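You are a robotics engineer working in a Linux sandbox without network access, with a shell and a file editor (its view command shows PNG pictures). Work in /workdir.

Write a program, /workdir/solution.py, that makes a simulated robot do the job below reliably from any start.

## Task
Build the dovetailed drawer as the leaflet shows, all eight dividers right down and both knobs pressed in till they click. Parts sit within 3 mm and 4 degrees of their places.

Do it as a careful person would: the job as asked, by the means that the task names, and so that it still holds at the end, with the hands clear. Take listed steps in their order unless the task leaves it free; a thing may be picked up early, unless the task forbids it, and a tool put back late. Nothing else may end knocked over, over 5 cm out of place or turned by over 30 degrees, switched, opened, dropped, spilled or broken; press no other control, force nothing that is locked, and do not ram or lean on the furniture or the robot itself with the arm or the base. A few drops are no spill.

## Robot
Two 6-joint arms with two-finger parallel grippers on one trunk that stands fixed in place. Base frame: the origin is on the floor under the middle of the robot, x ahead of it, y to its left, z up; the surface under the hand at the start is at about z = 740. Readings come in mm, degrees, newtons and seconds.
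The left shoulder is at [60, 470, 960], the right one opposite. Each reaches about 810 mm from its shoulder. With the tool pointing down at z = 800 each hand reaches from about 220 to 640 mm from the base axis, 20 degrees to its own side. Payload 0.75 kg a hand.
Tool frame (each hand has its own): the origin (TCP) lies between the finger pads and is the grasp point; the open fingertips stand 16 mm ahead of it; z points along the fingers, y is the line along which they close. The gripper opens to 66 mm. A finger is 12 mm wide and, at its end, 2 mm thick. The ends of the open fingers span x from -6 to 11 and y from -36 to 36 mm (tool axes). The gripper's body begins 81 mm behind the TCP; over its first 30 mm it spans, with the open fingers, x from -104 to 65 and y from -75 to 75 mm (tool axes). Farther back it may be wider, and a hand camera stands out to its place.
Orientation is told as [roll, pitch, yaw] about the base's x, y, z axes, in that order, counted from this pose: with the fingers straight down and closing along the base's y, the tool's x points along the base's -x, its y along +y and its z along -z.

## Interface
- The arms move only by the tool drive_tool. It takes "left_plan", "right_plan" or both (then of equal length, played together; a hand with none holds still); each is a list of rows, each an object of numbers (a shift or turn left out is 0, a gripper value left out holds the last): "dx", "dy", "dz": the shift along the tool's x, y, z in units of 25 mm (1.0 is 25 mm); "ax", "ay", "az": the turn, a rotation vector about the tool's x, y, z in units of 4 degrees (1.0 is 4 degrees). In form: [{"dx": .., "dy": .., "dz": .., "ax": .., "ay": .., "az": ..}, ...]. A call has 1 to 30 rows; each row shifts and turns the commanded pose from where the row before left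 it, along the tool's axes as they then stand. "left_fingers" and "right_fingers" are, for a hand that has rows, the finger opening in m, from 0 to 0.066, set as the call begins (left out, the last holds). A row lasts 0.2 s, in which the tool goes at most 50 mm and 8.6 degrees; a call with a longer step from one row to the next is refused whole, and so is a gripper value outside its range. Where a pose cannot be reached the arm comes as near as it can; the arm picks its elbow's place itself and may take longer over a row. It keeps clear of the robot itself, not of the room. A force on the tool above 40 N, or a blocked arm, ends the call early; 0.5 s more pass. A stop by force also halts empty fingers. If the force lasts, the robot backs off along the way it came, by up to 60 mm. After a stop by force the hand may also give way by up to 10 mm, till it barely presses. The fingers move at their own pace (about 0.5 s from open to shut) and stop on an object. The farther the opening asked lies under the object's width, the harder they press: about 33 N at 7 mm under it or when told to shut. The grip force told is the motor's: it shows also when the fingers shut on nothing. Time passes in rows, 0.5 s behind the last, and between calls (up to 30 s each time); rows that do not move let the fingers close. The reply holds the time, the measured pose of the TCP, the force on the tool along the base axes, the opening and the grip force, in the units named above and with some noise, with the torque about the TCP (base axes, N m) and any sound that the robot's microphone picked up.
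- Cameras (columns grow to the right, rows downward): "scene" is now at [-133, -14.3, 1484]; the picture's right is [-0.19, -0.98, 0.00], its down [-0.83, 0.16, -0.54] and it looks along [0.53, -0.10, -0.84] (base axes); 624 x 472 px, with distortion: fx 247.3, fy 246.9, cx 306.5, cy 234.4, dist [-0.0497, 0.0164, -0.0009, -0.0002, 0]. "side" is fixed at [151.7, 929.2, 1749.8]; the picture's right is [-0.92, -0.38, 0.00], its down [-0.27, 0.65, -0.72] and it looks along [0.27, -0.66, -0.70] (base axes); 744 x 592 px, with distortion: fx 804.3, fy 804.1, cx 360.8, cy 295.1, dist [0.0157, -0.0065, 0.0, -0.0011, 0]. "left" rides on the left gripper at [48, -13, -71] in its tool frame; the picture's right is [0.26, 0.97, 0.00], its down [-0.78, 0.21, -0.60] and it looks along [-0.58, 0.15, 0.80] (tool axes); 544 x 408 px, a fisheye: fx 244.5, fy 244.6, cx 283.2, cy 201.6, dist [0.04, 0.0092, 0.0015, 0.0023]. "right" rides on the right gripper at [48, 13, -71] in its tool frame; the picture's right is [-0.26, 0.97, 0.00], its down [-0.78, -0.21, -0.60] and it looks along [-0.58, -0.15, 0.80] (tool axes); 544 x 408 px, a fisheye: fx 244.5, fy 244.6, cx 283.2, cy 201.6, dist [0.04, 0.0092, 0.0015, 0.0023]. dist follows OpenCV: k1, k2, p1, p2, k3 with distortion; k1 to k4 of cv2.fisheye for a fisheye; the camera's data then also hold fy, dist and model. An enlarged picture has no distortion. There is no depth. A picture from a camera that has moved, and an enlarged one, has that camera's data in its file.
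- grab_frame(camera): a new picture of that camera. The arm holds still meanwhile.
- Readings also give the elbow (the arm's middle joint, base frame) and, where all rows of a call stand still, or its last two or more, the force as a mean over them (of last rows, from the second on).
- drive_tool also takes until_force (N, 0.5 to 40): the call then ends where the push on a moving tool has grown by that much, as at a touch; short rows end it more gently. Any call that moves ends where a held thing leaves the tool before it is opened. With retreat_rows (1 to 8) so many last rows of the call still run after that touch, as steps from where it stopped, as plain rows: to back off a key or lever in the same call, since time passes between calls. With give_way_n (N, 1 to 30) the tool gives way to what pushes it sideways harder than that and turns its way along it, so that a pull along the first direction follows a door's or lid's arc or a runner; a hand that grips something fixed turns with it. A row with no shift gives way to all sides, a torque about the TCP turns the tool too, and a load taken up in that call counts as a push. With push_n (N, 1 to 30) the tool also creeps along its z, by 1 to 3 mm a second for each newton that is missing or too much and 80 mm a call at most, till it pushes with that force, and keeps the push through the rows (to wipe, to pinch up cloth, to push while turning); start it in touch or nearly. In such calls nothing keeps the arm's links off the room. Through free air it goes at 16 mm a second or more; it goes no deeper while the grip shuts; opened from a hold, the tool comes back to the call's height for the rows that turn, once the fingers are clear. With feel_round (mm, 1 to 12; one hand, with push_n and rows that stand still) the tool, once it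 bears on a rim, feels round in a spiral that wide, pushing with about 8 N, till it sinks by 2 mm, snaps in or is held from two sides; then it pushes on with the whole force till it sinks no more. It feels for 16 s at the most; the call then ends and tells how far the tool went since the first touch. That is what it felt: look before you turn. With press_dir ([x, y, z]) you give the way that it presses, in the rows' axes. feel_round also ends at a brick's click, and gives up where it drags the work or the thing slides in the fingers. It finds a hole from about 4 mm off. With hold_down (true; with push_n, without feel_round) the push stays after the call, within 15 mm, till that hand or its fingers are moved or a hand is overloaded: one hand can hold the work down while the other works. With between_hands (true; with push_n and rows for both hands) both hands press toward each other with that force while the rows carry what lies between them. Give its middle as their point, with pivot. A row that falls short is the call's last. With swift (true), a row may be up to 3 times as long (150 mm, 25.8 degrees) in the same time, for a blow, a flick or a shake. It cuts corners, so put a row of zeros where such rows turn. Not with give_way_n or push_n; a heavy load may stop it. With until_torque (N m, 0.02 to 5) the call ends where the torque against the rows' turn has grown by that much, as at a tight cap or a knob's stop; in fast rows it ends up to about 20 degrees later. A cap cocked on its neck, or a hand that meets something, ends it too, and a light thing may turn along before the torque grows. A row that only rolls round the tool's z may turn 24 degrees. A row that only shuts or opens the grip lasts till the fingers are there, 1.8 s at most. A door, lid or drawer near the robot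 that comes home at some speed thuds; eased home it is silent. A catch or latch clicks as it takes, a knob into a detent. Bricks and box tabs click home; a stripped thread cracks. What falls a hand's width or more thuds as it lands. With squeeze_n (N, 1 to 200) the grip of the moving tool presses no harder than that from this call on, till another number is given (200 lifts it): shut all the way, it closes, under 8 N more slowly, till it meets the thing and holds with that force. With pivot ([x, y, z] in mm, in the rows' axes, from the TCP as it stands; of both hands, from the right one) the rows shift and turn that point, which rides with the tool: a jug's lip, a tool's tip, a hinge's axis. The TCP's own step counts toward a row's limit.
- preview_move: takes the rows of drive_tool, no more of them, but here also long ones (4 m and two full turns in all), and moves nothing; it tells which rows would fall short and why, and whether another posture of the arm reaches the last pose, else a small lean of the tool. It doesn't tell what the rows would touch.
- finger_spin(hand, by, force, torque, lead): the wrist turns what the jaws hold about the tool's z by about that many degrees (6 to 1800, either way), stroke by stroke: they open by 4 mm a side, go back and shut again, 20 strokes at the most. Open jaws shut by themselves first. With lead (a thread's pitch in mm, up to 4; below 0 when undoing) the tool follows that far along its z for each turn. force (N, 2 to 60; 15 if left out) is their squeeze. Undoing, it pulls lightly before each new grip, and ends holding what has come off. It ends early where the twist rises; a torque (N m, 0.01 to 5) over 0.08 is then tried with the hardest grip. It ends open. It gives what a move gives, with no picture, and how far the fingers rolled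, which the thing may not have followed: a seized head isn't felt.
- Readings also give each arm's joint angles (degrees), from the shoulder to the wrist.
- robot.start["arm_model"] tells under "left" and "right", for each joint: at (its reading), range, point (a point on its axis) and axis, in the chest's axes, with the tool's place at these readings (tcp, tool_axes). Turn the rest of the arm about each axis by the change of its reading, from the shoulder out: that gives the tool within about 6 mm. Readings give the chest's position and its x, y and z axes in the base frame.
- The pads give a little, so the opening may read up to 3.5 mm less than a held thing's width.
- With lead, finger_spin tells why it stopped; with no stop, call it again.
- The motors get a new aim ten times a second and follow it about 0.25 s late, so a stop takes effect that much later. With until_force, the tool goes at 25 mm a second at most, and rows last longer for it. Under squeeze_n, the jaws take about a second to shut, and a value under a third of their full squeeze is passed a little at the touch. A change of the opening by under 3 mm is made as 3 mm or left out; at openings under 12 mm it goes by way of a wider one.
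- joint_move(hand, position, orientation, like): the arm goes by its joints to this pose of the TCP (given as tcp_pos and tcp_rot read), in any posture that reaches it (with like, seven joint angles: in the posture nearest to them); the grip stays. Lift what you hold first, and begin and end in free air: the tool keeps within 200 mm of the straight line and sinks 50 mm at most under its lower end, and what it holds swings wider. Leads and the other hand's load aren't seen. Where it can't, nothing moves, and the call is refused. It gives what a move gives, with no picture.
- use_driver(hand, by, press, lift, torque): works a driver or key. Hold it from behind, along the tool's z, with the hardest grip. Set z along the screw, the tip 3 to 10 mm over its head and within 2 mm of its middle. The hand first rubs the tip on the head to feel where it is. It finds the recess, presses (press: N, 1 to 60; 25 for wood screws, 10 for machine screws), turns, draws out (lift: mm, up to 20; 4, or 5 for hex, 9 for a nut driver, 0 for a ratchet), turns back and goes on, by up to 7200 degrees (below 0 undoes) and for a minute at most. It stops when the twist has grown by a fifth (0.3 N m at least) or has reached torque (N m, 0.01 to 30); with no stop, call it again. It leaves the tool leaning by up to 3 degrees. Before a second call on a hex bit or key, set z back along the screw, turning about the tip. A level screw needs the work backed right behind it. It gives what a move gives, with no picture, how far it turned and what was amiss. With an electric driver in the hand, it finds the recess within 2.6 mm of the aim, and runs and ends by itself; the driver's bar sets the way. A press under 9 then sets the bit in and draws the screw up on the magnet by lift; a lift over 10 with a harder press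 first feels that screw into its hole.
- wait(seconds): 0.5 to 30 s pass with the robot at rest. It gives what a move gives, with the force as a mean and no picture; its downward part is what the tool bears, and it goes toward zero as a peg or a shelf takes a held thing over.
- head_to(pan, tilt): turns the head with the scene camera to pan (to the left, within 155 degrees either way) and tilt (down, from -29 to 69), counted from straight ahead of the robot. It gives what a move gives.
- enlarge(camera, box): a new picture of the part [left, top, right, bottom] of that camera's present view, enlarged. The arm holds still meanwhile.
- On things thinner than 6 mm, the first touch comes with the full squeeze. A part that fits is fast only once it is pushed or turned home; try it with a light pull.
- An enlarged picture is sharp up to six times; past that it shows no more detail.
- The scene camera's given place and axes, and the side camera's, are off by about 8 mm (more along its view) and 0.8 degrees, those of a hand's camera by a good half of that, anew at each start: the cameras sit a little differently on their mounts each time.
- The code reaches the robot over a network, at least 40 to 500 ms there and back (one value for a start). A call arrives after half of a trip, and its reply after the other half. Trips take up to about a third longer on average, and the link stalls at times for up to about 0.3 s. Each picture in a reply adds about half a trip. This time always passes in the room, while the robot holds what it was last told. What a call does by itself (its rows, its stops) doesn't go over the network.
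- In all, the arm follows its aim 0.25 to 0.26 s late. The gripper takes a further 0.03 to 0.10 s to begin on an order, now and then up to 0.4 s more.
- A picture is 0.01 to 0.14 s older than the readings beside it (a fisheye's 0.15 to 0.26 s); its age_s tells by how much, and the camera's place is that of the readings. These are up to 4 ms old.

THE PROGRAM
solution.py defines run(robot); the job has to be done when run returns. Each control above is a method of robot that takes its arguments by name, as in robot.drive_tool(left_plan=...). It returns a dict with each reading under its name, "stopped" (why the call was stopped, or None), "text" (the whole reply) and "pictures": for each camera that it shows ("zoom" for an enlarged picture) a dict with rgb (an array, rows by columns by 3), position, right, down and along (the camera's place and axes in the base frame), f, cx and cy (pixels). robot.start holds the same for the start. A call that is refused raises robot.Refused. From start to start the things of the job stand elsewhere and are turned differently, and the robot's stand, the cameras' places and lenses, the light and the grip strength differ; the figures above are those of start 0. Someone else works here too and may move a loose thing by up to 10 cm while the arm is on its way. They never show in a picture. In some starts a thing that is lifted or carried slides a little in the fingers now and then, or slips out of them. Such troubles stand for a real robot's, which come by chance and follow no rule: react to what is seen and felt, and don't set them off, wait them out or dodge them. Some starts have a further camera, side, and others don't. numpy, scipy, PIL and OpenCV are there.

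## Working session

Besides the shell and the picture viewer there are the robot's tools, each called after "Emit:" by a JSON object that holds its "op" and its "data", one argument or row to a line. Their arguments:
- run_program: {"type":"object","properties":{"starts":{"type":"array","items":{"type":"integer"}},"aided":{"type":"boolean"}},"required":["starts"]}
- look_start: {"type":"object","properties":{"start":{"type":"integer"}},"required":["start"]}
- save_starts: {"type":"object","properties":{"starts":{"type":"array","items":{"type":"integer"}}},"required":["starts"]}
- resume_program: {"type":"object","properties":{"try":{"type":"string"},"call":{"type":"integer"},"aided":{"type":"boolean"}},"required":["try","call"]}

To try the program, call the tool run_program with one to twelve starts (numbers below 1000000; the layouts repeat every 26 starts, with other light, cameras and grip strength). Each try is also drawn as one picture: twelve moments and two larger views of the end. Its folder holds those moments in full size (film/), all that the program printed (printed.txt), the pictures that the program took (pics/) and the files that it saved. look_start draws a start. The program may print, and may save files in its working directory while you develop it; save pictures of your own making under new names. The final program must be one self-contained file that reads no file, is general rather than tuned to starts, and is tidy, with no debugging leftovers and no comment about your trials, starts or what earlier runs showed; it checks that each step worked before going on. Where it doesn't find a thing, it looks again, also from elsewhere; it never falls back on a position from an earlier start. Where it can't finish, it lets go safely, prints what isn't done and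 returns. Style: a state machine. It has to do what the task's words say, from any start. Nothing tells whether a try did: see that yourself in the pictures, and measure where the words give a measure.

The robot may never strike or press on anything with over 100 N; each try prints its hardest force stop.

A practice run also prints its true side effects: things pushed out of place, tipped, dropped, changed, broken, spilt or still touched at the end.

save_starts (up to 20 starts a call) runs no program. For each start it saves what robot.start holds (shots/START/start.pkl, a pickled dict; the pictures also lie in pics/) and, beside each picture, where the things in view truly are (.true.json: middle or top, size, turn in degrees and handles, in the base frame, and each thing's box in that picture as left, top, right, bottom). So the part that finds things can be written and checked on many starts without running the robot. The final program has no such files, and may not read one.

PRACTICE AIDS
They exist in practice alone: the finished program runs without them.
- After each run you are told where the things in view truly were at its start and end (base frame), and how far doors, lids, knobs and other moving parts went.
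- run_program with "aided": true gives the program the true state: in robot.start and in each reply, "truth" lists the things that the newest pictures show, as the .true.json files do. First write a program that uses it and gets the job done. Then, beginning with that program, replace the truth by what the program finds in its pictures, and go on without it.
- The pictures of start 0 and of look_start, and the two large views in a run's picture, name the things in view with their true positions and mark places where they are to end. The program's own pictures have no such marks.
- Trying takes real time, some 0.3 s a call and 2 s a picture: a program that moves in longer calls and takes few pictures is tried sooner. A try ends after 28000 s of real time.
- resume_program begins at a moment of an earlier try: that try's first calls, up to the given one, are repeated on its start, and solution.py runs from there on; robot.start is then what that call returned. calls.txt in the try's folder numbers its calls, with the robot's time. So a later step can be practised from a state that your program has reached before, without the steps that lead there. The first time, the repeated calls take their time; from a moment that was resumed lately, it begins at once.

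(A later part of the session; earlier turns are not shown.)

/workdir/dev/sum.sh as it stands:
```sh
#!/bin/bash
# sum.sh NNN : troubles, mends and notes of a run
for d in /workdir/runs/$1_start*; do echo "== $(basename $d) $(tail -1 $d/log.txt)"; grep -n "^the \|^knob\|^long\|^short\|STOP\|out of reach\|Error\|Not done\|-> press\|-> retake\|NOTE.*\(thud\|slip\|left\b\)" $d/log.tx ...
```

Emit:
{"op": "run_program", "data": {
  "starts": [3,5,6,7,8,9,10,11]
}}

```text
start 3: the program ran to its end; ended at 1377 s after 747 calls; force stops 0; side effects: none; picture: runs/034_start3/film.png
truly, at the start (base frame, mm): oak drawer bottom middle [451.0, 14.0, 745.0], turned 51.0 degrees; dovetailed side middle [591.0, 219.0, 768.0], turned -86.0 degrees; dovetailed side middle [472.0, -167.0, 768.0], turned 93.0 degrees; ash back board middle [581.0, 496.0, 768.0], turned 127.0 degrees; walnut face board middle [500.0, -448.0, 768.0], turned -174.0 degrees; long divider middle [585.0, 339.0, 767.0], turned 2.0 degrees; long divider middle [586.0, 304.0, 767.0], turned 2.0 degrees; long divider middle [588.0, 269.0, 767.0], turned 2.0 degrees; short divider middle [447.0, -229.0, 767.0], turned 2.0 degrees; short divider middle [448.0, -264.0, 767.0], turned 2.0 degrees; short divider middle [449.0, -299.0, 767.0], turned 2.0 degrees; short divider middle [450.0, -334.0, 767.0], turned 2.0 degrees; short divider middle [451.0, -369.0, 767.0], turned 2.0 degrees; turned knob middle [581.0, -279.0, 760.0], turned -91.0 degrees; turned knob middle [580.0, -339.0, 760.0], turned -91.0 degrees; wide grooved holder middle [449.0, -299.0, 749.0], turned -88.0 degrees
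truly, at the end (base frame, mm): oak drawer bottom middle [367.0, -15.0, 745.0], turned -3.0 degrees; dovetailed side middle [245.0, -8.0, 768.0], turned -3.0 degrees; dovetailed side middle [488.0, -22.0, 768.0], turned 177.0 degrees; ash back board middle [371.0, 69.0, 768.0], turned 177.0 degrees; walnut face board middle [362.0, -100.0, 768.0], turned -3.0 degrees; long divider middle [369.0, 24.0, 770.0], turned -3.0 degrees; long divider middle [367.0, -14.0, 770.0], turned -3.0 degrees; long divider middle [364.0, -53.0, 770.0], turned -3.0 degrees; short divider middle [288.0, -10.0, 770.0], turned -93.0 degrees; short divider middle [327.0, -12.0, 770.0], turned -93.0 degrees; short divider middle [366.0, -15.0, 770.0], turned -93.0 degrees; short divider middle [406.0, -17.0, 770.0], turned 87.0 degrees; short divider middle [445.0, -19.0, 770.0], turned 87.0 degrees; turned knob middle [420.0, -120.0, 768.0], turned -3.0 degrees; turned knob middle [302.0, -113.0, 768.0], turned -3.0 degrees; wide grooved holder middle [449.0, -299.0, 749.0], turned -88.0 degrees
END real 1340 left 0 [('the back', 7)]

start 5: the program ran to its end; ended at 1317 s after 685 calls; force stops 0; side effects: none; picture: runs/034_start5/film.png
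truly, at the start (base frame, mm): oak drawer bottom middle [477.0, -13.0, 745.0], turned 100.0 degrees; dovetailed side middle [471.0, 149.0, 768.0], turned -93.0 degrees; dovetailed side middle [563.0, -174.0, 768.0], turned 85.0 degrees; ash back board middle [601.0, 362.0, 768.0], turned 6.0 degrees; walnut face board middle [537.0, -479.0, 768.0], turned -177.0 degrees; long divider middle [487.0, 296.0, 767.0], turned 4.0 degrees; long divider middle [489.0, 262.0, 767.0], turned 4.0 degrees; long divider middle [491.0, 227.0, 767.0], turned 4.0 degrees; short divider middle [367.0, -265.0, 767.0], turned 8.0 degrees; short divider middle [372.0, -299.0, 767.0], turned 8.0 degrees; short divider middle [376.0, -334.0, 767.0], turned 8.0 degrees; short divider middle [381.0, -369.0, 767.0], turned 8.0 degrees; short divider middle [386.0, -403.0, 767.0], turned 8.0 degrees; turned knob middle [520.0, -246.0, 760.0], turned -84.0 degrees; turned knob middle [526.0, -306.0, 760.0], turned -84.0 degrees; wide grooved holder middle [376.0, -334.0, 749.0], turned -82.0 degrees
truly, at the end (base frame, mm): oak drawer bottom middle [375.0, -9.0, 745.0], turned 178.0 degrees; dovetailed side middle [254.0, -4.0, 768.0], turned -2.0 degrees; dovetailed side middle [496.0, -14.0, 768.0], turned 178.0 degrees; ash back board middle [378.0, 74.0, 768.0], turned 178.0 degrees; walnut face board middle [372.0, -93.0, 768.0], turned -2.0 degrees; long divider middle [374.0, -48.0, 770.0], turned -2.0 degrees; long divider middle [375.0, -9.0, 770.0], turned 178.0 degrees; long divider middle [376.0, 30.0, 770.0], turned 178.0 degrees; short divider middle [414.0, -10.0, 770.0], turned 88.0 degrees; short divider middle [375.0, -9.0, 770.0], turned 88.0 degrees; short divider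 middle [336.0, -7.0, 770.0], turned -92.0 degrees; short divider middle [296.0, -6.0, 770.0], turned -92.0 degrees; short divider middle [454.0, -12.0, 770.0], turned 88.0 degrees; turned knob middle [431.0, -112.0, 768.0], turned -2.0 degrees; turned knob middle [313.0, -107.0, 768.0], turned -2.0 degrees; wide grooved holder middle [377.0, -335.0, 749.0], turned -82.0 degrees
END real 1218 left 0 [('long divider 1', 1)]

start 6: the program ran to its end; ended at 791 s after 315 calls; force stops 0; side effects: none; picture: runs/034_start6/film.png
truly, at the start (base frame, mm): oak drawer bottom middle [409.0, 55.0, 745.0], turned 50.0 degrees; dovetailed side middle [484.0, 240.0, 768.0], turned -94.0 degrees; dovetailed side middle [516.0, -124.0, 768.0], turned 93.0 degrees; ash back board middle [694.0, 521.0, 768.0], turned 7.0 degrees; walnut face board middle [637.0, -390.0, 768.0], turned 166.0 degrees; long divider middle [486.0, 416.0, 767.0], turned -6.0 degrees; long divider middle [482.0, 381.0, 767.0], turned -6.0 degrees; long divider middle [478.0, 346.0, 767.0], turned -6.0 degrees; short divider middle [492.0, -169.0, 767.0], turned -3.0 degrees; short divider middle [490.0, -204.0, 767.0], turned -3.0 degrees; short divider middle [488.0, -239.0, 767.0], turned -3.0 degrees; short divider middle [486.0, -274.0, 767.0], turned -3.0 degrees; short divider middle [484.0, -309.0, 767.0], turned -3.0 degrees; turned knob middle [716.0, -212.0, 760.0], turned -51.0 degrees; turned knob middle [753.0, -259.0, 760.0], turned -51.0 degrees; wide grooved holder middle [488.0, -239.0, 749.0], turned -93.0 degrees
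truly, at the end (base frame, mm): oak drawer bottom middle [385.0, 16.0, 745.0], turned 7.0 degrees; dovetailed side middle [506.0, 30.0, 768.0], turned -173.0 degrees; dovetailed side middle [265.0, 2.0, 768.0], turned 7.0 degrees; ash back board middle [376.0, 98.0, 768.0], turned -173.0 degrees; walnut face board middle [395.0, -68.0, 768.0], turned 6.0 degrees; long divider middle [486.0, 416.0, 767.0], turned -6.0 degrees; long divider middle [482.0, 381.0, 767.0], turned -6.0 degrees; long divider middle [478.0, 346.0, 767.0], turned -6.0 degrees; short divider middle [492.0, -169.0, 767.0], turned -3.0 degrees; short divider middle [490.0, -204.0, 767.0], turned -3.0 degrees; short divider middle [488.0, -239.0, 767.0], turned -3.0 degrees; short divider middle [486.0, -274.0, 767.0], turned -3.0 degrees; short divider middle [484.0, -309.0, 767.0], turned -3.0 degrees; turned knob middle [456.0, -78.0, 768.0], turned 6.0 degrees; turned knob middle [757.0, -258.0, 760.0], turned -52.0 degrees; knob cradle middle [736.0, -236.0, 746.0], turned -52.0 degrees
END real 616 left 9 [('knob 2', 8)]

start 7: the program ran to its end; ended at 1227 s after 664 calls; force stops 0; side effects: none; picture: runs/034_start7/film.png
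truly, at the start (base frame, mm): oak drawer bottom middle [426.0, 22.0, 745.0], turned -173.0 degrees; dovetailed side middle [543.0, 252.0, 768.0], turned -105.0 degrees; dovetailed side middle [616.0, -138.0, 768.0], turned 86.0 degrees; ash back board middle [459.0, 514.0, 768.0], turned -141.0 degrees; walnut face board middle [603.0, -401.0, 768.0], turned 170.0 degrees; long divider middle [497.0, 384.0, 767.0], turned 1.0 degrees; long divider middle [498.0, 349.0, 767.0], turned 1.0 degrees; long divider middle [499.0, 314.0, 767.0], turned 1.0 degrees; short divider middle [420.0, -174.0, 767.0], turned 1.0 degrees; short divider middle [421.0, -209.0, 767.0], turned 1.0 degrees; short divider middle [421.0, -244.0, 767.0], turned 1.0 degrees; short divider middle [422.0, -279.0, 767.0], turned 1.0 degrees; short divider middle [423.0, -314.0, 767.0], turned 1.0 degrees; turned knob middle [560.0, -239.0, 760.0], turned -97.0 degrees; turned knob middle [552.0, -299.0, 760.0], turned -97.0 degrees; wide grooved holder middle [421.0, -244.0, 749.0], turned -89.0 degrees
truly, at the end (base frame, mm): oak drawer bottom middle [371.0, 19.0, 745.0], turned -176.0 degrees; dovetailed side middle [492.0, 29.0, 768.0], turned -176.0 degrees; dovetailed side middle [250.0, 10.0, 768.0], turned 4.0 degrees; ash back board middle [364.0, 102.0, 768.0], turned -176.0 degrees; walnut face board middle [378.0, -65.0, 768.0], turned 4.0 degrees; long divider middle [368.0, 58.0, 770.0], turned 4.0 degrees; long divider middle [374.0, -20.0, 770.0], turned 4.0 degrees; long divider middle [371.0, 19.0, 770.0], turned 4.0 degrees; short divider middle [449.0, 25.0, 770.0], turned 95.0 degrees; short divider middle [332.0, 16.0, 770.0], turned -85.0 degrees; short divider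 middle [410.0, 22.0, 770.0], turned -85.0 degrees; short divider middle [371.0, 19.0, 770.0], turned -85.0 degrees; short divider middle [292.0, 13.0, 770.0], turned 94.0 degrees; turned knob middle [320.0, -86.0, 768.0], turned 4.0 degrees; turned knob middle [438.0, -77.0, 768.0], turned 4.0 degrees; narrow grooved holder middle [498.0, 349.0, 749.0], turned -89.0 degrees
END real 1213 left 0 [('short divider 1', 1), ('long divider 1', 2)]

start 8: the program ran to its end; ended at 1250 s after 668 calls; force stops 0; side effects: drawer face is still touched; picture: runs/034_start8/film.png
truly, at the start (base frame, mm): oak drawer bottom middle [523.0, -77.0, 745.0], turned 132.0 degrees; dovetailed side middle [509.0, 109.0, 768.0], turned -89.0 degrees; dovetailed side middle [576.0, -259.0, 768.0], turned 90.0 degrees; ash back board middle [596.0, 302.0, 768.0], turned 7.0 degrees; walnut face board middle [562.0, -541.0, 768.0], turned 176.0 degrees; long divider middle [464.0, 225.0, 767.0], turned -2.0 degrees; long divider middle [462.0, 190.0, 767.0], turned -2.0 degrees; long divider middle [461.0, 155.0, 767.0], turned -2.0 degrees; short divider middle [465.0, -323.0, 767.0], turned -1.0 degrees; short divider middle [465.0, -358.0, 767.0], turned -1.0 degrees; short divider middle [464.0, -393.0, 767.0], turned -1.0 degrees; short divider middle [463.0, -428.0, 767.0], turned -1.0 degrees; short divider middle [463.0, -463.0, 767.0], turned -1.0 degrees; turned knob middle [599.0, -391.0, 760.0], turned -95.0 degrees; turned knob middle [593.0, -451.0, 760.0], turned -95.0 degrees; narrow grooved holder middle [462.0, 190.0, 749.0], turned -92.0 degrees
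truly, at the end (base frame, mm): oak drawer bottom middle [368.0, -9.0, 745.0], turned -174.0 degrees; dovetailed side middle [247.0, -21.0, 768.0], turned 6.0 degrees; dovetailed side middle [488.0, 4.0, 768.0], turned -174.0 degrees; ash back board middle [359.0, 74.0, 768.0], turned -174.0 degrees; walnut face board middle [377.0, -94.0, 768.0], turned 6.0 degrees; long divider middle [368.0, -8.0, 770.0], turned 6.0 degrees; long divider middle [364.0, 31.0, 770.0], turned 6.0 degrees; long divider middle [372.0, -47.0, 770.0], turned 6.0 degrees; short divider middle [446.0, 0.0, 770.0], turned 96.0 degrees; short divider middle [290.0, -16.0, 770.0], turned -83.0 degrees; short divider middle [329.0, -12.0, 770.0], turned -83.0 degrees; short divider middle [368.0, -9.0, 770.0], turned 96.0 degrees; short divider middle [407.0, -4.0, 770.0], turned 96.0 degrees; turned knob middle [438.0, -105.0, 768.0], turned 6.0 degrees; turned knob middle [320.0, -117.0, 768.0], turned 6.0 degrees; narrow grooved holder middle [462.0, 191.0, 749.0], turned -93.0 degrees
^^^^^^^^^^^^^^^^^^^^^^^^^^^^^^^
  File "solution.py", line 1259, in settle
    body.T = self.seat(body.kind, body.place)
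             ~~~~~~~~~^^^^^^^^^^^^^^^^^^^^^^^
  File "solution.py", line 1134, in seat
    host = min((body for body in self.built if body.kind in HOSTS[kind]),
               key=lambda body: np.linalg.norm(body.place[:3, 3] - end))
ValueError: min() iterable argument is empty

END real 1213 left 1 [('the face', 1)]

start 9: the program ran to its end; ended at 1431 s after 789 calls; force stops 0; side effects: drawer face is still touched; picture: runs/034_start9/film.png
truly, at the start (base frame, mm): oak drawer bottom middle [464.0, 120.0, 745.0], turned 4.0 degrees; dovetailed side middle [675.0, 236.0, 768.0], turned -92.0 degrees; dovetailed side middle [576.0, -61.0, 768.0], turned 117.0 degrees; ash back board middle [608.0, 461.0, 768.0], turned 5.0 degrees; walnut face board middle [515.0, -389.0, 768.0], turned -177.0 degrees; long divider middle [477.0, 382.0, 767.0], turned -6.0 degrees; long divider middle [473.0, 347.0, 767.0], turned -6.0 degrees; long divider middle [470.0, 312.0, 767.0], turned -6.0 degrees; short divider middle [521.0, -160.0, 767.0], turned -1.0 degrees; short divider middle [520.0, -195.0, 767.0], turned -1.0 degrees; short divider middle [519.0, -230.0, 767.0], turned -1.0 degrees; short divider middle [518.0, -265.0, 767.0], turned -1.0 degrees; short divider middle [517.0, -300.0, 767.0], turned -1.0 degrees; turned knob middle [690.0, -256.0, 760.0], turned -86.0 degrees; turned knob middle [694.0, -316.0, 760.0], turned -86.0 degrees; narrow grooved holder middle [473.0, 347.0, 749.0], turned -96.0 degrees
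truly, at the end (base frame, mm): oak drawer bottom middle [381.0, 28.0, 745.0], turned 8.0 degrees; dovetailed side middle [502.0, 44.0, 768.0], turned -172.0 degrees; dovetailed side middle [261.0, 12.0, 768.0], turned 8.0 degrees; ash back board middle [370.0, 112.0, 768.0], turned -172.0 degrees; walnut face board middle [393.0, -56.0, 768.0], turned 8.0 degrees; long divider middle [381.0, 27.0, 770.0], turned -172.0 degrees; long divider middle [376.0, 66.0, 770.0], turned 8.0 degrees; long divider middle [387.0, -11.0, 770.0], turned 8.0 degrees; short divider middle [381.0, 27.0, 770.0], turned 98.0 degrees; short divider middle [420.0, 33.0, 770.0], turned 98.0 degrees; short divider middle [342.0, 22.0, 770.0], turned 98.0 degrees; short divider middle [303.0, 17.0, 770.0], turned -82.0 degrees; short divider middle [459.0, 38.0, 770.0], turned 98.0 degrees; turned knob middle [337.0, -80.0, 768.0], turned 8.0 degrees; turned knob middle [454.0, -65.0, 768.0], turned 8.0 degrees; wide grooved holder middle [519.0, -229.0, 749.0], turned -91.0 degrees
^^^^^^^^^^^^^^^^^^^^^^^^^^^^^^^
  File "solution.py", line 1259, in settle
    body.T = self.seat(body.kind, body.place)
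             ~~~~~~~~~^^^^^^^^^^^^^^^^^^^^^^^
  File "solution.py", line 1134, in seat
    host = min((body for body in self.built if body.kind in HOSTS[kind]),
               key=lambda body: np.linalg.norm(body.place[:3, 3] - end))
ValueError: min() iterable argument is empty

END real 1389 left 1 [('short divider 1', 3), ('long divider 2', 1), ('knob 1', 1), ('the face', 1)]

start 10: the program ran to its end; ended at 424 s after 175 calls; force stops 0; side effects: none; picture: runs/034_start10/film.png
truly, at the start (base frame, mm): oak drawer bottom middle [415.0, -70.0, 745.0], turned -162.0 degrees; dovetailed side middle [509.0, 94.0, 768.0], turned -98.0 degrees; dovetailed side middle [606.0, -285.0, 768.0], turned 92.0 degrees; ash back board middle [396.0, 428.0, 768.0], turned 166.0 degrees; walnut face board middle [561.0, -554.0, 768.0], turned 175.0 degrees; long divider middle [428.0, 255.0, 767.0], turned -11.0 degrees; long divider middle [422.0, 221.0, 767.0], turned -11.0 degrees; long divider middle [416.0, 186.0, 767.0], turned -11.0 degrees; short divider middle [439.0, -324.0, 767.0], turned -7.0 degrees; short divider middle [434.0, -359.0, 767.0], turned -7.0 degrees; short divider middle [430.0, -394.0, 767.0], turned -7.0 degrees; short divider middle [426.0, -428.0, 767.0], turned -7.0 degrees; short divider middle [422.0, -463.0, 767.0], turned -7.0 degrees; turned knob middle [724.0, -384.0, 760.0], turned -126.0 degrees; turned knob middle [689.0, -432.0, 760.0], turned -126.0 degrees; wide grooved holder middle [430.0, -394.0, 749.0], turned -97.0 degrees
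truly, at the end (base frame, mm): oak drawer bottom middle [380.0, -27.0, 745.0], turned -178.0 degrees; dovetailed side middle [504.0, 94.0, 768.0], turned -98.0 degrees; dovetailed side middle [501.0, -24.0, 768.0], turned -178.0 degrees; ash back board middle [396.0, 428.0, 768.0], turned 166.0 degrees; walnut face board middle [561.0, -554.0, 768.0], turned 175.0 degrees; long divider middle [428.0, 255.0, 767.0], turned -11.0 degrees; long divider middle [422.0, 221.0, 767.0], turned -11.0 degrees; long divider middle [416.0, 186.0, 767.0], turned -11.0 degrees; short divider middle [439.0, -324.0, 767.0], turned -7.0 degrees; short divider middle [434.0, -359.0, 767.0], turned -7.0 degrees; short divider middle [430.0, -394.0, 767.0], turned -7.0 degrees; short divider middle [426.0, -428.0, 767.0], turned -7.0 degrees; short divider middle [422.0, -463.0, 767.0], turned -7.0 degrees; turned knob middle [724.0, -384.0, 760.0], turned -126.0 degrees; turned knob middle [689.0, -432.0, 760.0], turned -126.0 degrees; narrow grooved holder middle [422.0, 221.0, 749.0], turned -101.0 degrees
END real 382 left 13 [('the far side', 6), ('the near side', 2)]

start 11: the program ran to its end; ended at 586 s after 271 calls; force stops 0; side effects: none; picture: runs/034_start11/film.png
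truly, at the start (base frame, mm): oak drawer bottom middle [458.0, 59.0, 745.0], turned 179.0 degrees; dovetailed side middle [483.0, 215.0, 768.0], turned -63.0 degrees; dovetailed side middle [466.0, -107.0, 768.0], turned 83.0 degrees; ash back board middle [463.0, 489.0, 768.0], turned 11.0 degrees; walnut face board middle [568.0, -388.0, 768.0], turned -177.0 degrees; long divider middle [603.0, 399.0, 767.0], turned 1.0 degrees; long divider middle [603.0, 364.0, 767.0], turned 1.0 degrees; long divider middle [604.0, 329.0, 767.0], turned 1.0 degrees; short divider middle [464.0, -164.0, 767.0], turned -5.0 degrees; short divider middle [461.0, -199.0, 767.0], turned -5.0 degrees; short divider middle [459.0, -234.0, 767.0], turned -5.0 degrees; short divider middle [456.0, -269.0, 767.0], turned -5.0 degrees; short divider middle [453.0, -304.0, 767.0], turned -5.0 degrees; turned knob middle [665.0, -198.0, 760.0], turned -100.0 degrees; turned knob middle [655.0, -257.0, 760.0], turned -100.0 degrees; wide grooved holder middle [459.0, -234.0, 749.0], turned -95.0 degrees
truly, at the end (base frame, mm): oak drawer bottom middle [389.0, 27.0, 745.0], turned -180.0 degrees; dovetailed side middle [510.0, 27.0, 768.0], turned -180.0 degrees; dovetailed side middle [268.0, 26.0, 768.0], turned 0.0 degrees; ash back board middle [388.0, 110.0, 768.0], turned -180.0 degrees; walnut face board middle [390.0, -57.0, 768.0], turned 0.0 degrees; long divider middle [603.0, 399.0, 767.0], turned 1.0 degrees; long divider middle [603.0, 364.0, 767.0], turned 1.0 degrees; long divider middle [604.0, 329.0, 767.0], turned 1.0 degrees; short divider middle [464.0, -164.0, 767.0], turned -5.0 degrees; short divider middle [461.0, -199.0, 767.0], turned -5.0 degrees; short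 divider middle [459.0, -234.0, 767.0], turned -5.0 degrees; short divider middle [456.0, -269.0, 767.0], turned -5.0 degrees; short divider middle [453.0, -304.0, 767.0], turned -5.0 degrees; turned knob middle [665.0, -199.0, 760.0], turned -100.0 degrees; turned knob middle [655.0, -258.0, 760.0], turned -100.0 degrees; knob cradle middle [660.0, -228.0, 746.0], turned -100.0 degrees
END real 487 left 10 [('knob 1', 8)]
```

```bash
cd /workdir; dev/sum.sh 034
```

```text
== 034_start10 END real 382
29:   STOP 37 stopped in row 7 (left hand): the held thing left the tool; the commanded pose is now the measured one
30:   NOTE 37 stopped in row 7 (left hand) the held thing left the tool; the commanded pose is now the measured one
32:the far side: the left arm was stopped: stopped in row 7 (left hand): the held thing left the tool; the commanded pose is now the measured one
44:the far side: the side is not where it should be
55:the far side: the side is not where it should be
66:the far side: the side is not where it should be
77:the far side: the side is not where it should be
88:the far side: the side is not where it should be
146:the near side: the side is not where it should be
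156:the near side: the side is not where it should be
== 034_start11 END real 487
181:knob 1: the fingers have missed it
191:knob 1: the knob is not where it should be
201:knob 1: the knob is not where it should be
211:knob 1: the knob is not where it should be
221:knob 1: the knob is not where it should be
231:knob 1: the knob is not where it should be
241:knob 1: the knob is not where it should be
251:knob 1: the knob is not where it should be
== 034_start3 END real 1340
132:the back: it stands on the tails
147:the back: it stands on the tails
160:the back: it stands on the tails
174:the back: it stands on the tails
189:the back: it stands on the tails
203:the back: it stands on the tails
219:the back: it stands on the tails
710:checked long divider 1 [ 0.6 -0.3  1.0  0.0 -0.9  0.0] [-0.8  2.8]  -> press_down
718:checked long divider 1 [ 0.1 -0.1  1.8 -0.0 -0.3 -0.1] [ 1.1  2.5]  -> press_down
== 034_start5 END real 1218
306:long divider 1: one end stands on the rim
== 034_start6 END real 616
227:knob 2: the fingers have missed it
237:knob 2: the knob is not where it should be
247:knob 2: the knob is not where it should be
257:knob 2: the knob is not where it should be
267:knob 2: the knob is not where it should be
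277:knob 2: the knob is not where it should be
287:knob 2: the knob is not where it should be
297:knob 2: the knob is not where it should be
== 034_start7 END real 1213
277:long divider 1: one end stands on the rim
295:long divider 1: one end stands on the rim
428:short divider 1: one end stands on the rim
== 034_start8 END real 1213
669:the face: it is not at its seat
703:ValueError: min() iterable argument is empty
== 034_start9 END real 1389
186:knob 1: the fingers have missed it
348:long divider 2: it sticks on the way down
445:short divider 1: one end stands on the rim
466:short divider 1: it stands on the rim
484:short divider 1: it stands on the rim
783:the face: it is not at its seat
817:ValueError: min() iterable argument is empty
```

```bash
cd /workdir; sed -n 20,46p runs/034_start10/log.txt | cut -c1-170;  sed -n 171,192p runs/034_start11/log.txt | cut -c1-170; ls runs/034_start10/L_* | sed -n 5,12p | tr '\n' ' '
```

```text
[26] reach the far side t=54 real=67
  grasp left tilt -30 at 20 open 34/34 cost 3.1
  move 27 r 23 miss [-0.5 -0.5  0.8 -0.1 -0.1  0.3] F [-8.0  4.0 -6.0] w 0.0 
  move 29 l 46 miss [-0.5 -1.2 -0.2 -0.1  0.2  0.1] F [-9.0 10.0  2.0] w 33.9 
  look 30 corr [ 2.7 -1.0  1.2  0.4 -0.0  0.3] sup 0.83 0.69 part 0.82/476  3s
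[32] take the far side t=72 real=77
  move 33 l 2 miss [ 0.3 -0.6  1.0 -0.2 -0.2  0.1] F [ 1.0 -2.0  3.0] w 33.9 
  look 33 corr [-0.7 -0.2  0.1 -0.0 -0.0 -0.0] sup 0.76 part 0.76/379  2s
  move 35 l 6 miss [-0.7  1.2 -0.8  0.0  0.1  0.0] F [-2.0  1.0  4.0] w 33.9 
   STOP 37 stopped in row 7 (left hand): the held thing left the tool; the commanded pose is now the measured one
   NOTE 37 stopped in row 7 (left hand) the held thing left the tool; the commanded pose is now the measured one
  move 37 l 9 miss [ -0.2  -0.2 -27.7   0.1   0.1  -0.1] F [-0.0 -0.0  0.0] w 0.0  off [105.8  -5.6  52.3   0.0  -0.1  77.6]
the far side: the left arm was stopped: stopped in row 7 (left hand): the held thing left the tool; the commanded pose is now the measured one
[37] recover the far side t=80 real=82
  move 38 l 1 miss [ 1.0 -2.3 10.3 -0.6 -0.5 -0.2] F [-1.0  0.0 -6.0] w 0.0 
[39] survey the far side t=82 real=83
  move 41 l 46 miss [ 0.6 -1.3 -0.1  0.0  0.2 -0.1] F [ 2.0  0.0 -6.0] w 0.0 
[44] slide_bottom the far side t=93 real=107
[44] choose the far side t=93 real=107
[44] reach the far side t=93 real=109
  grasp right tilt 25 at -20 open 34/34 cost 3.2
  move 45 l 5 miss [ 1.4 -0.4  3.7  0.2 -0.5  0.1] F [ 3.0  1.0 -2.0] w 0.0 
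  move 47 r 45 miss [-0.1  1.4  3.5  0.3 -0.3 -0.2] F [-10.0  -4.0   2.0] w 33.9 
  look 48 FAILED the side is not where it should be
the far side: the side is not where it should be
[50] recover the far side t=121 real=122
  move 51 r 1 miss [ 0.7  0.7 -0.1  0.0  0.0 -0.1] F [-10.0  -7.0   2.0] w 33.9 
checked the face [ 0.3 -0.0  0.0 -0.0 -0.0  0.1] [-0.1  0.1] slack 0.4 -> None
[178] choose knob 1 t=342 real=304
[178] reach knob 1 t=342 real=305
  grasp right tilt 20 at -19 open 46/46 cost 1.8
  move 179 r 18 miss [ 1.1  0.9  0.7  0.2 -0.3  0.1] F [-16.0  -7.0   1.0] w 45.6 
  look 180 corr [-0.2  0.3  0.6  0.2 -0.1 -0.1] sup 0.62 0.77 part 0.47/83  2s
[182] take knob 1 t=349 real=309
  move 183 r 5 miss [ 0.4 -0.7  0.7 -0.1 -0.1 -0.2] F [ 2.0  1.0  5.0] w 45.6 
  look 183 corr [-0.2 -0.0 -0.0  0.1 -0.0 -0.0] sup 0.57 part 0.51/88  1s
  move 185 r 4 miss [-1.6 -0.4 -1.8 -0.1  0.5  0.0] F [-4.0 -0.0  4.0] w 45.6 
knob 1: the fingers have missed it
[186] recover knob 1 t=356 real=314
  move 188 r 11 miss [ 2.3  0.8  2.0  0.2 -0.5  0.3] F [ 4.0  2.0 -5.0] w 40.5 
[189] survey knob 1 t=362 real=316
  move 191 r 43 miss [ 0.2  0.8  1.7 -0.1 -0.2 -0.0] F [ 2.0  0.0 -4.0] w 40.5 
[194] choose knob 1 t=372 real=332
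[194] reach knob 1 t=372 real=333
  grasp right tilt 20 at -19 open 46/46 cost 1.8
  move 196 r 42 miss [-0.6  0.8  1.4  0.2  0.1 -0.3] F [-15.0  -7.0   1.0] w 46.3 
  look 197 FAILED the knob is not where it should be
knob 1: the knob is not where it should be
[199] recover knob 1 t=392 real=341
runs/034_start10/L_0017.jpg runs/034_start10/L_0030.jpg runs/034_start10/L_0033.jpg runs/034_start10/L_0106.jpg runs/034_start10/L_0116.jpg runs/034_start10/L_0128.jpg runs/034_start10/L_0131.jpg runs/034_start10/L_0135.jpg 
```

```bash
cd /workdir; ls dev; wc -l dev/*.py
```

```text
a_head.py
b_shapes.py
c_vision.py
d_arm.py
e_find.py
f_bench.py
g_drag.py
h_grasp.py
i_build.py
mk.sh
mont.py
off.py
old
pr.sh
rs.sh
sum.sh
z_dev.py
z_exp.py
    87 dev/a_head.py
   196 dev/b_shapes.py
   320 dev/c_vision.py
   321 dev/d_arm.py
   147 dev/e_find.py
   205 dev/f_bench.py
    89 dev/g_drag.py
    66 dev/h_grasp.py
   447 dev/i_build.py
     9 dev/mont.py
    76 dev/off.py
    95 dev/z_dev.py
    33 dev/z_exp.py
  2091 total
```

```bash
cd /workdir; cat dev/a_head.py dev/b_shapes.py
```

```text
"""Builds the dovetailed drawer of the leaflet with two arms.

Every part is a known solid. Its place is found by fitting the solid's edges to the pictures of the
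head camera and the hand cameras; a held part is brought over its seat by looking at both together.
Lengths are in mm and angles in radians, unless a name says otherwise. Poses are 4 x 4 matrices.
"""
import cv2
import numpy as np
from scipy.spatial import ConvexHull
from scipy.spatial.transform import Rotation

DEG = np.pi / 180
EX, EY, EZ = np.eye(3)
TABLE = 740.0


# ---------------------------------------------------------------- poses

def turn(vector):
    """Rotation matrix of a rotation vector."""
    return cv2.Rodrigues(np.asarray(vector, float))[0]


def turn_of(matrix):
    """Rotation vector of a rotation matrix (or of a pose)."""
    return Rotation.from_matrix(matrix[:3, :3]).as_rotvec()


def pose(place=(0, 0, 0), axes=np.eye(3)):
    out = np.eye(4)
    out[:3, :3], out[:3, 3] = axes, place
    return out


def flat(x, y, z, yaw=0.0):
    return pose((x, y, z), turn(EZ * yaw))


def lifted(T, height):
    return pose(EZ * height) @ T


def about(point, vector):
    """The motion that turns by a rotation vector about a point."""
    axes = turn(vector)
    return pose(point - axes @ point, axes)


def inverse(T):
    return np.linalg.inv(T)


def carry(T, points):
    return np.asarray(points, float) @ T[:3, :3].T + T[:3, 3]


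def yaw_of(T):
    return np.arctan2(T[1, 0], T[0, 0])


def wrap(angle, period=2 * np.pi):
    return (angle + period / 2) % period - period / 2


def unit(v):
    return v / (np.linalg.norm(v, axis=-1, keepdims=True) + 1e-12)


def between(A, B, share):
    """The pose that lies this share of the way from A to B."""
    return pose(A[:3, 3] + share * (B[:3, 3] - A[:3, 3]),
                turn(share * turn_of(B[:3, :3] @ A[:3, :3].T)) @ A[:3, :3])


def apart(A, B):
    """Distance and angle between two poses."""
    return np.linalg.norm(A[:3, 3] - B[:3, 3]), np.linalg.norm(turn_of(A[:3, :3] @ B[:3, :3].T))


def nudged(T, step):
    """The pose moved by a shift and a turn in the base's axes."""
    return pose(T[:3, 3] + step[:3], turn(step[3:]) @ T[:3, :3])


def twist(A, B):
    """Shift and turn from one pose to another, in the base's axes."""
    return np.r_[B[:3, 3] - A[:3, 3], turn_of(B[:3, :3] @ A[:3, :3].T)]


# ---------------------------------------------------------------- solids

class Solid:
    """A union of convex pieces, with points spread along its outer edges."""

    STEP = 1.5

    def __init__(self, pieces, rings=(), edges=True, top=None):
        self.corners = [np.array(p, float) for p in pieces]
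        hulls = [ConvexHull(c) for c in self.corners]
        planes = [h.equations[np.unique(h.equations.round(4), axis=0, return_index=True)[1]] for h in hulls]
        self.planes = np.vstack(planes)
        self.first = np.cumsum([0] + [len(p) for p in planes[:-1]])
        cloud = np.vstack(self.corners)
        self.low, self.high = cloud.min(0), cloud.max(0)
        self.top = top or self.high[2]
        if edges:
            rows = [self.true_edges(np.concatenate([self.edge_points(h) for h in hulls]))]
            rows += [self.ring_points(*ring) for ring in rings]
            self.point, self.along, self.normal1, self.normal2, self.into1, self.into2 = \
                np.concatenate(rows).transpose(1, 0, 2)
            self.rank = (np.arange(len(self.point)) * 0.618034) % 1

    def edge_points(self, hull):
        rows = []
        for i, simplex in enumerate(hull.simplices):
            for k, j in enumerate(hull.neighbors[i]):
                n1, n2 = hull.equations[i, :3], hull.equations[j, :3]
                if j < i or n1 @ n2 > 0.9999:
                    continue
                a, b = hull.points[np.delete(simplex, k)]
                count = max(1, round(np.linalg.norm(b - a) / self.STEP))
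                into1, into2 = -unit(n2 - n1 * (n1 @ n2)), -unit(n1 - n2 * (n1 @ n2))
                rows += [(a + (b - a) * (s + 0.5) / count, unit(b - a), n1, n2, into1, into2) for s in range(count)]
        return np.array(rows)

    def true_edges(self, rows):
        """Drops the points where another piece covers an edge or carries one of its faces on."""
        point, _, n1, n2, into1, into2 = rows.transpose(1, 0, 2)
        probes = [point - 0.3 * into1 - 0.02 * n1, point - 0.3 * into2 - 0.02 * n2, point + 0.2 * unit(n1 + n2)]
        return rows[np.all([self.depth(p) > 0 for p in probes], axis=0)]

    @staticmethod
    def ring_points(centre, normal, radius):
        """The rim of a round hole in a face."""
        angle = np.arange(24)[:, None] * np.pi / 12
        out = np.cos(angle) * EZ + np.sin(angle) * np.cross(normal, EZ)
        face = np.tile(normal, (24, 1))
        return np.stack([centre + radius * out, np.cross(face, out), face, face, out, -out], axis=1)

    def depth(self, points):
        """About the distance of points from the solid; below 0 inside."""
        height = points @ self.planes[:, :3].T + self.planes[:, 3]
        return np.maximum.reduceat(height, self.first, axis=1).min(1)

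    def first_hit(self, eye, points, grow=0.0):
        """Where the rays from the eye through the points enter the solid (1 is at the point)."""
        out = np.full(len(points), np.inf)
        rays = points - eye
        with np.errstate(divide="ignore", invalid="ignore"):
            a, b = (self.low - grow - 0.1 - eye) / rays, (self.high + grow + 0.1 - eye) / rays
            near = np.maximum(np.minimum(a, b).max(1), 0) < np.maximum(a, b).min(1)
            if near.any():
                slope = rays[near] @ self.planes[:, :3].T + 1e-12
                cut = (grow - self.planes[:, 3] - self.planes[:, :3] @ eye) / slope
                enter = np.maximum.reduceat(np.where(slope < 0, cut, -np.inf), self.first, axis=1)
                leave = np.minimum.reduceat(np.where(slope > 0, cut, np.inf), self.first, axis=1)
                out[near] = np.where((enter < leave) & (enter > 0), enter, np.inf).min(1)
        return out


def box(xs, ys, zs):
    return [(x, y, z) for x in xs for y in ys for z in zs]


def spans(start, end, centres, width):
    """What is left of start..end between cuts of this width."""
    marks = [start] + [c + s * width / 2 for c in centres for s in (-1, 1)] + [end]
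    return list(zip(marks[::2], marks[1::2]))


def mirrored(pieces):
    return pieces + [[(-x, y, z) for x, y, z in piece] for piece in pieces]


# A board's frame lies in the middle of its underside, with x along it and y toward its grooves.
WALL, FLOOR, DIVIDER = 56.0, 11.0, 38.0
SIDE_AT, SHOULDER = 121.0, 75.0
LONG_AT, SHORT_AT = np.arange(-1, 2) * 39.0, np.arange(-2, 3) * 118 / 3
HOLE_AT, HOLE_HEIGHT, PEG = 59.0, 29.0, 11.0
SLOT_PITCH, SLOT_FLOOR = 35.0, 8.0
TIP = 16.0
THICKNESS = dict(side=12.0, back=16.0, face=18.0, long=6.0, short=6.0, knob=24.0)


def bottom_solid():
    across = (-SHOULDER, SHOULDER)
    tongues = box((-118.8, 118.8), across, (6, FLOOR)) + box((-120, 120), across, (7, FLOOR - 1))
    return Solid([box((-115, 115), across, (0, 6)), tongues])


def side_solid():
    def wall(start, end, ys, foot):
        return box((start, end), ys, (foot, WALL - 5)) + box(np.clip((start, end), -73.3, 73.3), ys, [WALL])

    pieces = [box((-SHOULDER, SHOULDER), (-6, 6), (0, 5.6)), wall(-SHOULDER, SHOULDER, (-6, 0.6), 0),
              wall(-SHOULDER, SHOULDER, (-6, 3), 11.4)]
    pieces += [wall(start, end, (-6, 6), 11.4) for start, end in spans(-SHOULDER, SHOULDER, LONG_AT, 7)]
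    tail = box([73.3], (-2.95, 2.95), (0, WALL - 5)) + box([84], (-5.6, 5.6), (0, WALL - 5))
    tail += box([73.3], (-1.75, 1.75), [WALL]) + box([82.4], (-3.95, 3.95), [WALL])
    return Solid(pieces + mirrored([tail]))


def board_solid(thickness, rings=()):
    """The back or the face."""
    t, z = thickness / 2, (0, WALL)
    floor = t - 9.4
    pieces = [box((-140, 140), (-t, floor), z), box((-100, 100), (-t, t - 3), z)]
    pieces += [box(x, (-t, t), z) for x in spans(-100, 100, SHORT_AT, 7)]
    cheeks = [box([SIDE_AT + s * 3.8], [t], z) + box([SIDE_AT + s * 6.2], [floor], z) + box([end], (floor, t), z)
              for s, end in ((-1, 100), (1, 140))]
    return Solid(pieces + mirrored(cheeks), rings)


def divider_solid(half, notches, notched_on_top):
    t, c = (-3, 3), 1.45
    pieces = [box((-half, half), t, (c, 18.5)) + box((c - half, half - c), t, [0])]
    pieces += [box((a, b), t, (18.5, DIVIDER - c)) + box((a + c, b - c), t, [DIVIDER])
               for a, b in spans(-half, half, notches, 6.9)]
    return Solid(pieces if notched_on_top else [[(x, y, DIVIDER - z) for x, y, z in p] for p in pieces])


def slots(count):
    return (np.arange(count) - (count - 1) / 2) * SLOT_PITCH


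def holder_solid(half, count):
    edge = slots(count)[-1] + 16
    ribs = [box((-half, half), y, (0, 18)) for y in spans(-edge, edge, slots(count), 7)]
    return Solid([box((-half, half), (-edge, edge), (0, SLOT_FLOOR))] + ribs)


def knob_solid():
    """Along x, the peg ahead; the origin is where the peg leaves the flange."""
    profile = [[(PEG, 3.4), (PEG - 1.6, 5), (0, 5)], [(0, 12), (-3, 12), (-7, 7)], [(-7, 7), (-11, 7)],
               [(-11, 7), (-16, 12), (-22, 12), (-26, 8)]]
    angles = np.arange(24) * np.pi / 12
    return Solid([[(x, r * np.cos(a), r * np.sin(a)) for x, r in part for a in angles] for part in profile])


def tray_solid():
    rails = [box((-24, 24), (y - 2, y + 2), (8, 13)) for y in (-43, -17, 17, 43)]
    return Solid([box((-28, 28), (-60, 60), (0, 8))] + rails, top=8)


def finger_corners(side):
    """In the tool's axes, with the pad at y = 0: the blade, and the knuckle behind it."""
    blade = box((-2.4, 7.5), (0, 1.7 * side), [TIP]) + box((-24.3, 19.6), (6 * side, 28.5 * side), [-45])
    return blade, box((-25, 28), (6 * side, 35 * side), (-81, -40))


def finger_solid(side):
    """The blade alone, with the edges of its front part."""
    solid = Solid(finger_corners(side)[:1])
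    solid.rank[solid.point[:, 2] < -35] = np.inf
    return solid


def shade(*pieces):
    """A solid that only hides things or stands in the way."""
    return Solid(pieces, edges=False)


BLADES = {side: finger_solid(side) for side in (-1, 1)}
FINGERS = {side: shade(*finger_corners(side)) for side in (-1, 1)}
PALM = shade(box((-35, 35), (-75, 75), (-111, -81)), box((-104, -35), (-30, 30), (-135, -81)),
             box((-40, 65), (-40, 40), (-215, -83)))
LINK = shade(box((-35, 35), (-40, 40), (-30, 330)))
DECK = shade(box((-300, 178), (-700, 700), (700, 832)))
SOLIDS = dict(
    bottom=bottom_solid(), side=side_solid(), back=board_solid(THICKNESS["back"]),
    face=board_solid(THICKNESS["face"], [(np.array([x, -9, HOLE_HEIGHT]), -EY, 5.0) for x in (-HOLE_AT, HOLE_AT)]),
    long=divider_solid(117.6, SHORT_AT, True), short=divider_solid(77.7, LONG_AT, False), knob=knob_solid(),
    long_holder=holder_solid(100, 3), short_holder=holder_solid(65, 5), tray=tray_solid())


class Body:
    """A solid at a place."""

    def __init__(self, kind, T, solid=None):
        self.kind, self.T, self.solid = kind, T, solid or SOLIDS[kind]

    def corners(self, margin=0.0):
        return carry(self.T, box(*np.c_[self.solid.low - margin, self.solid.high + margin]))
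```

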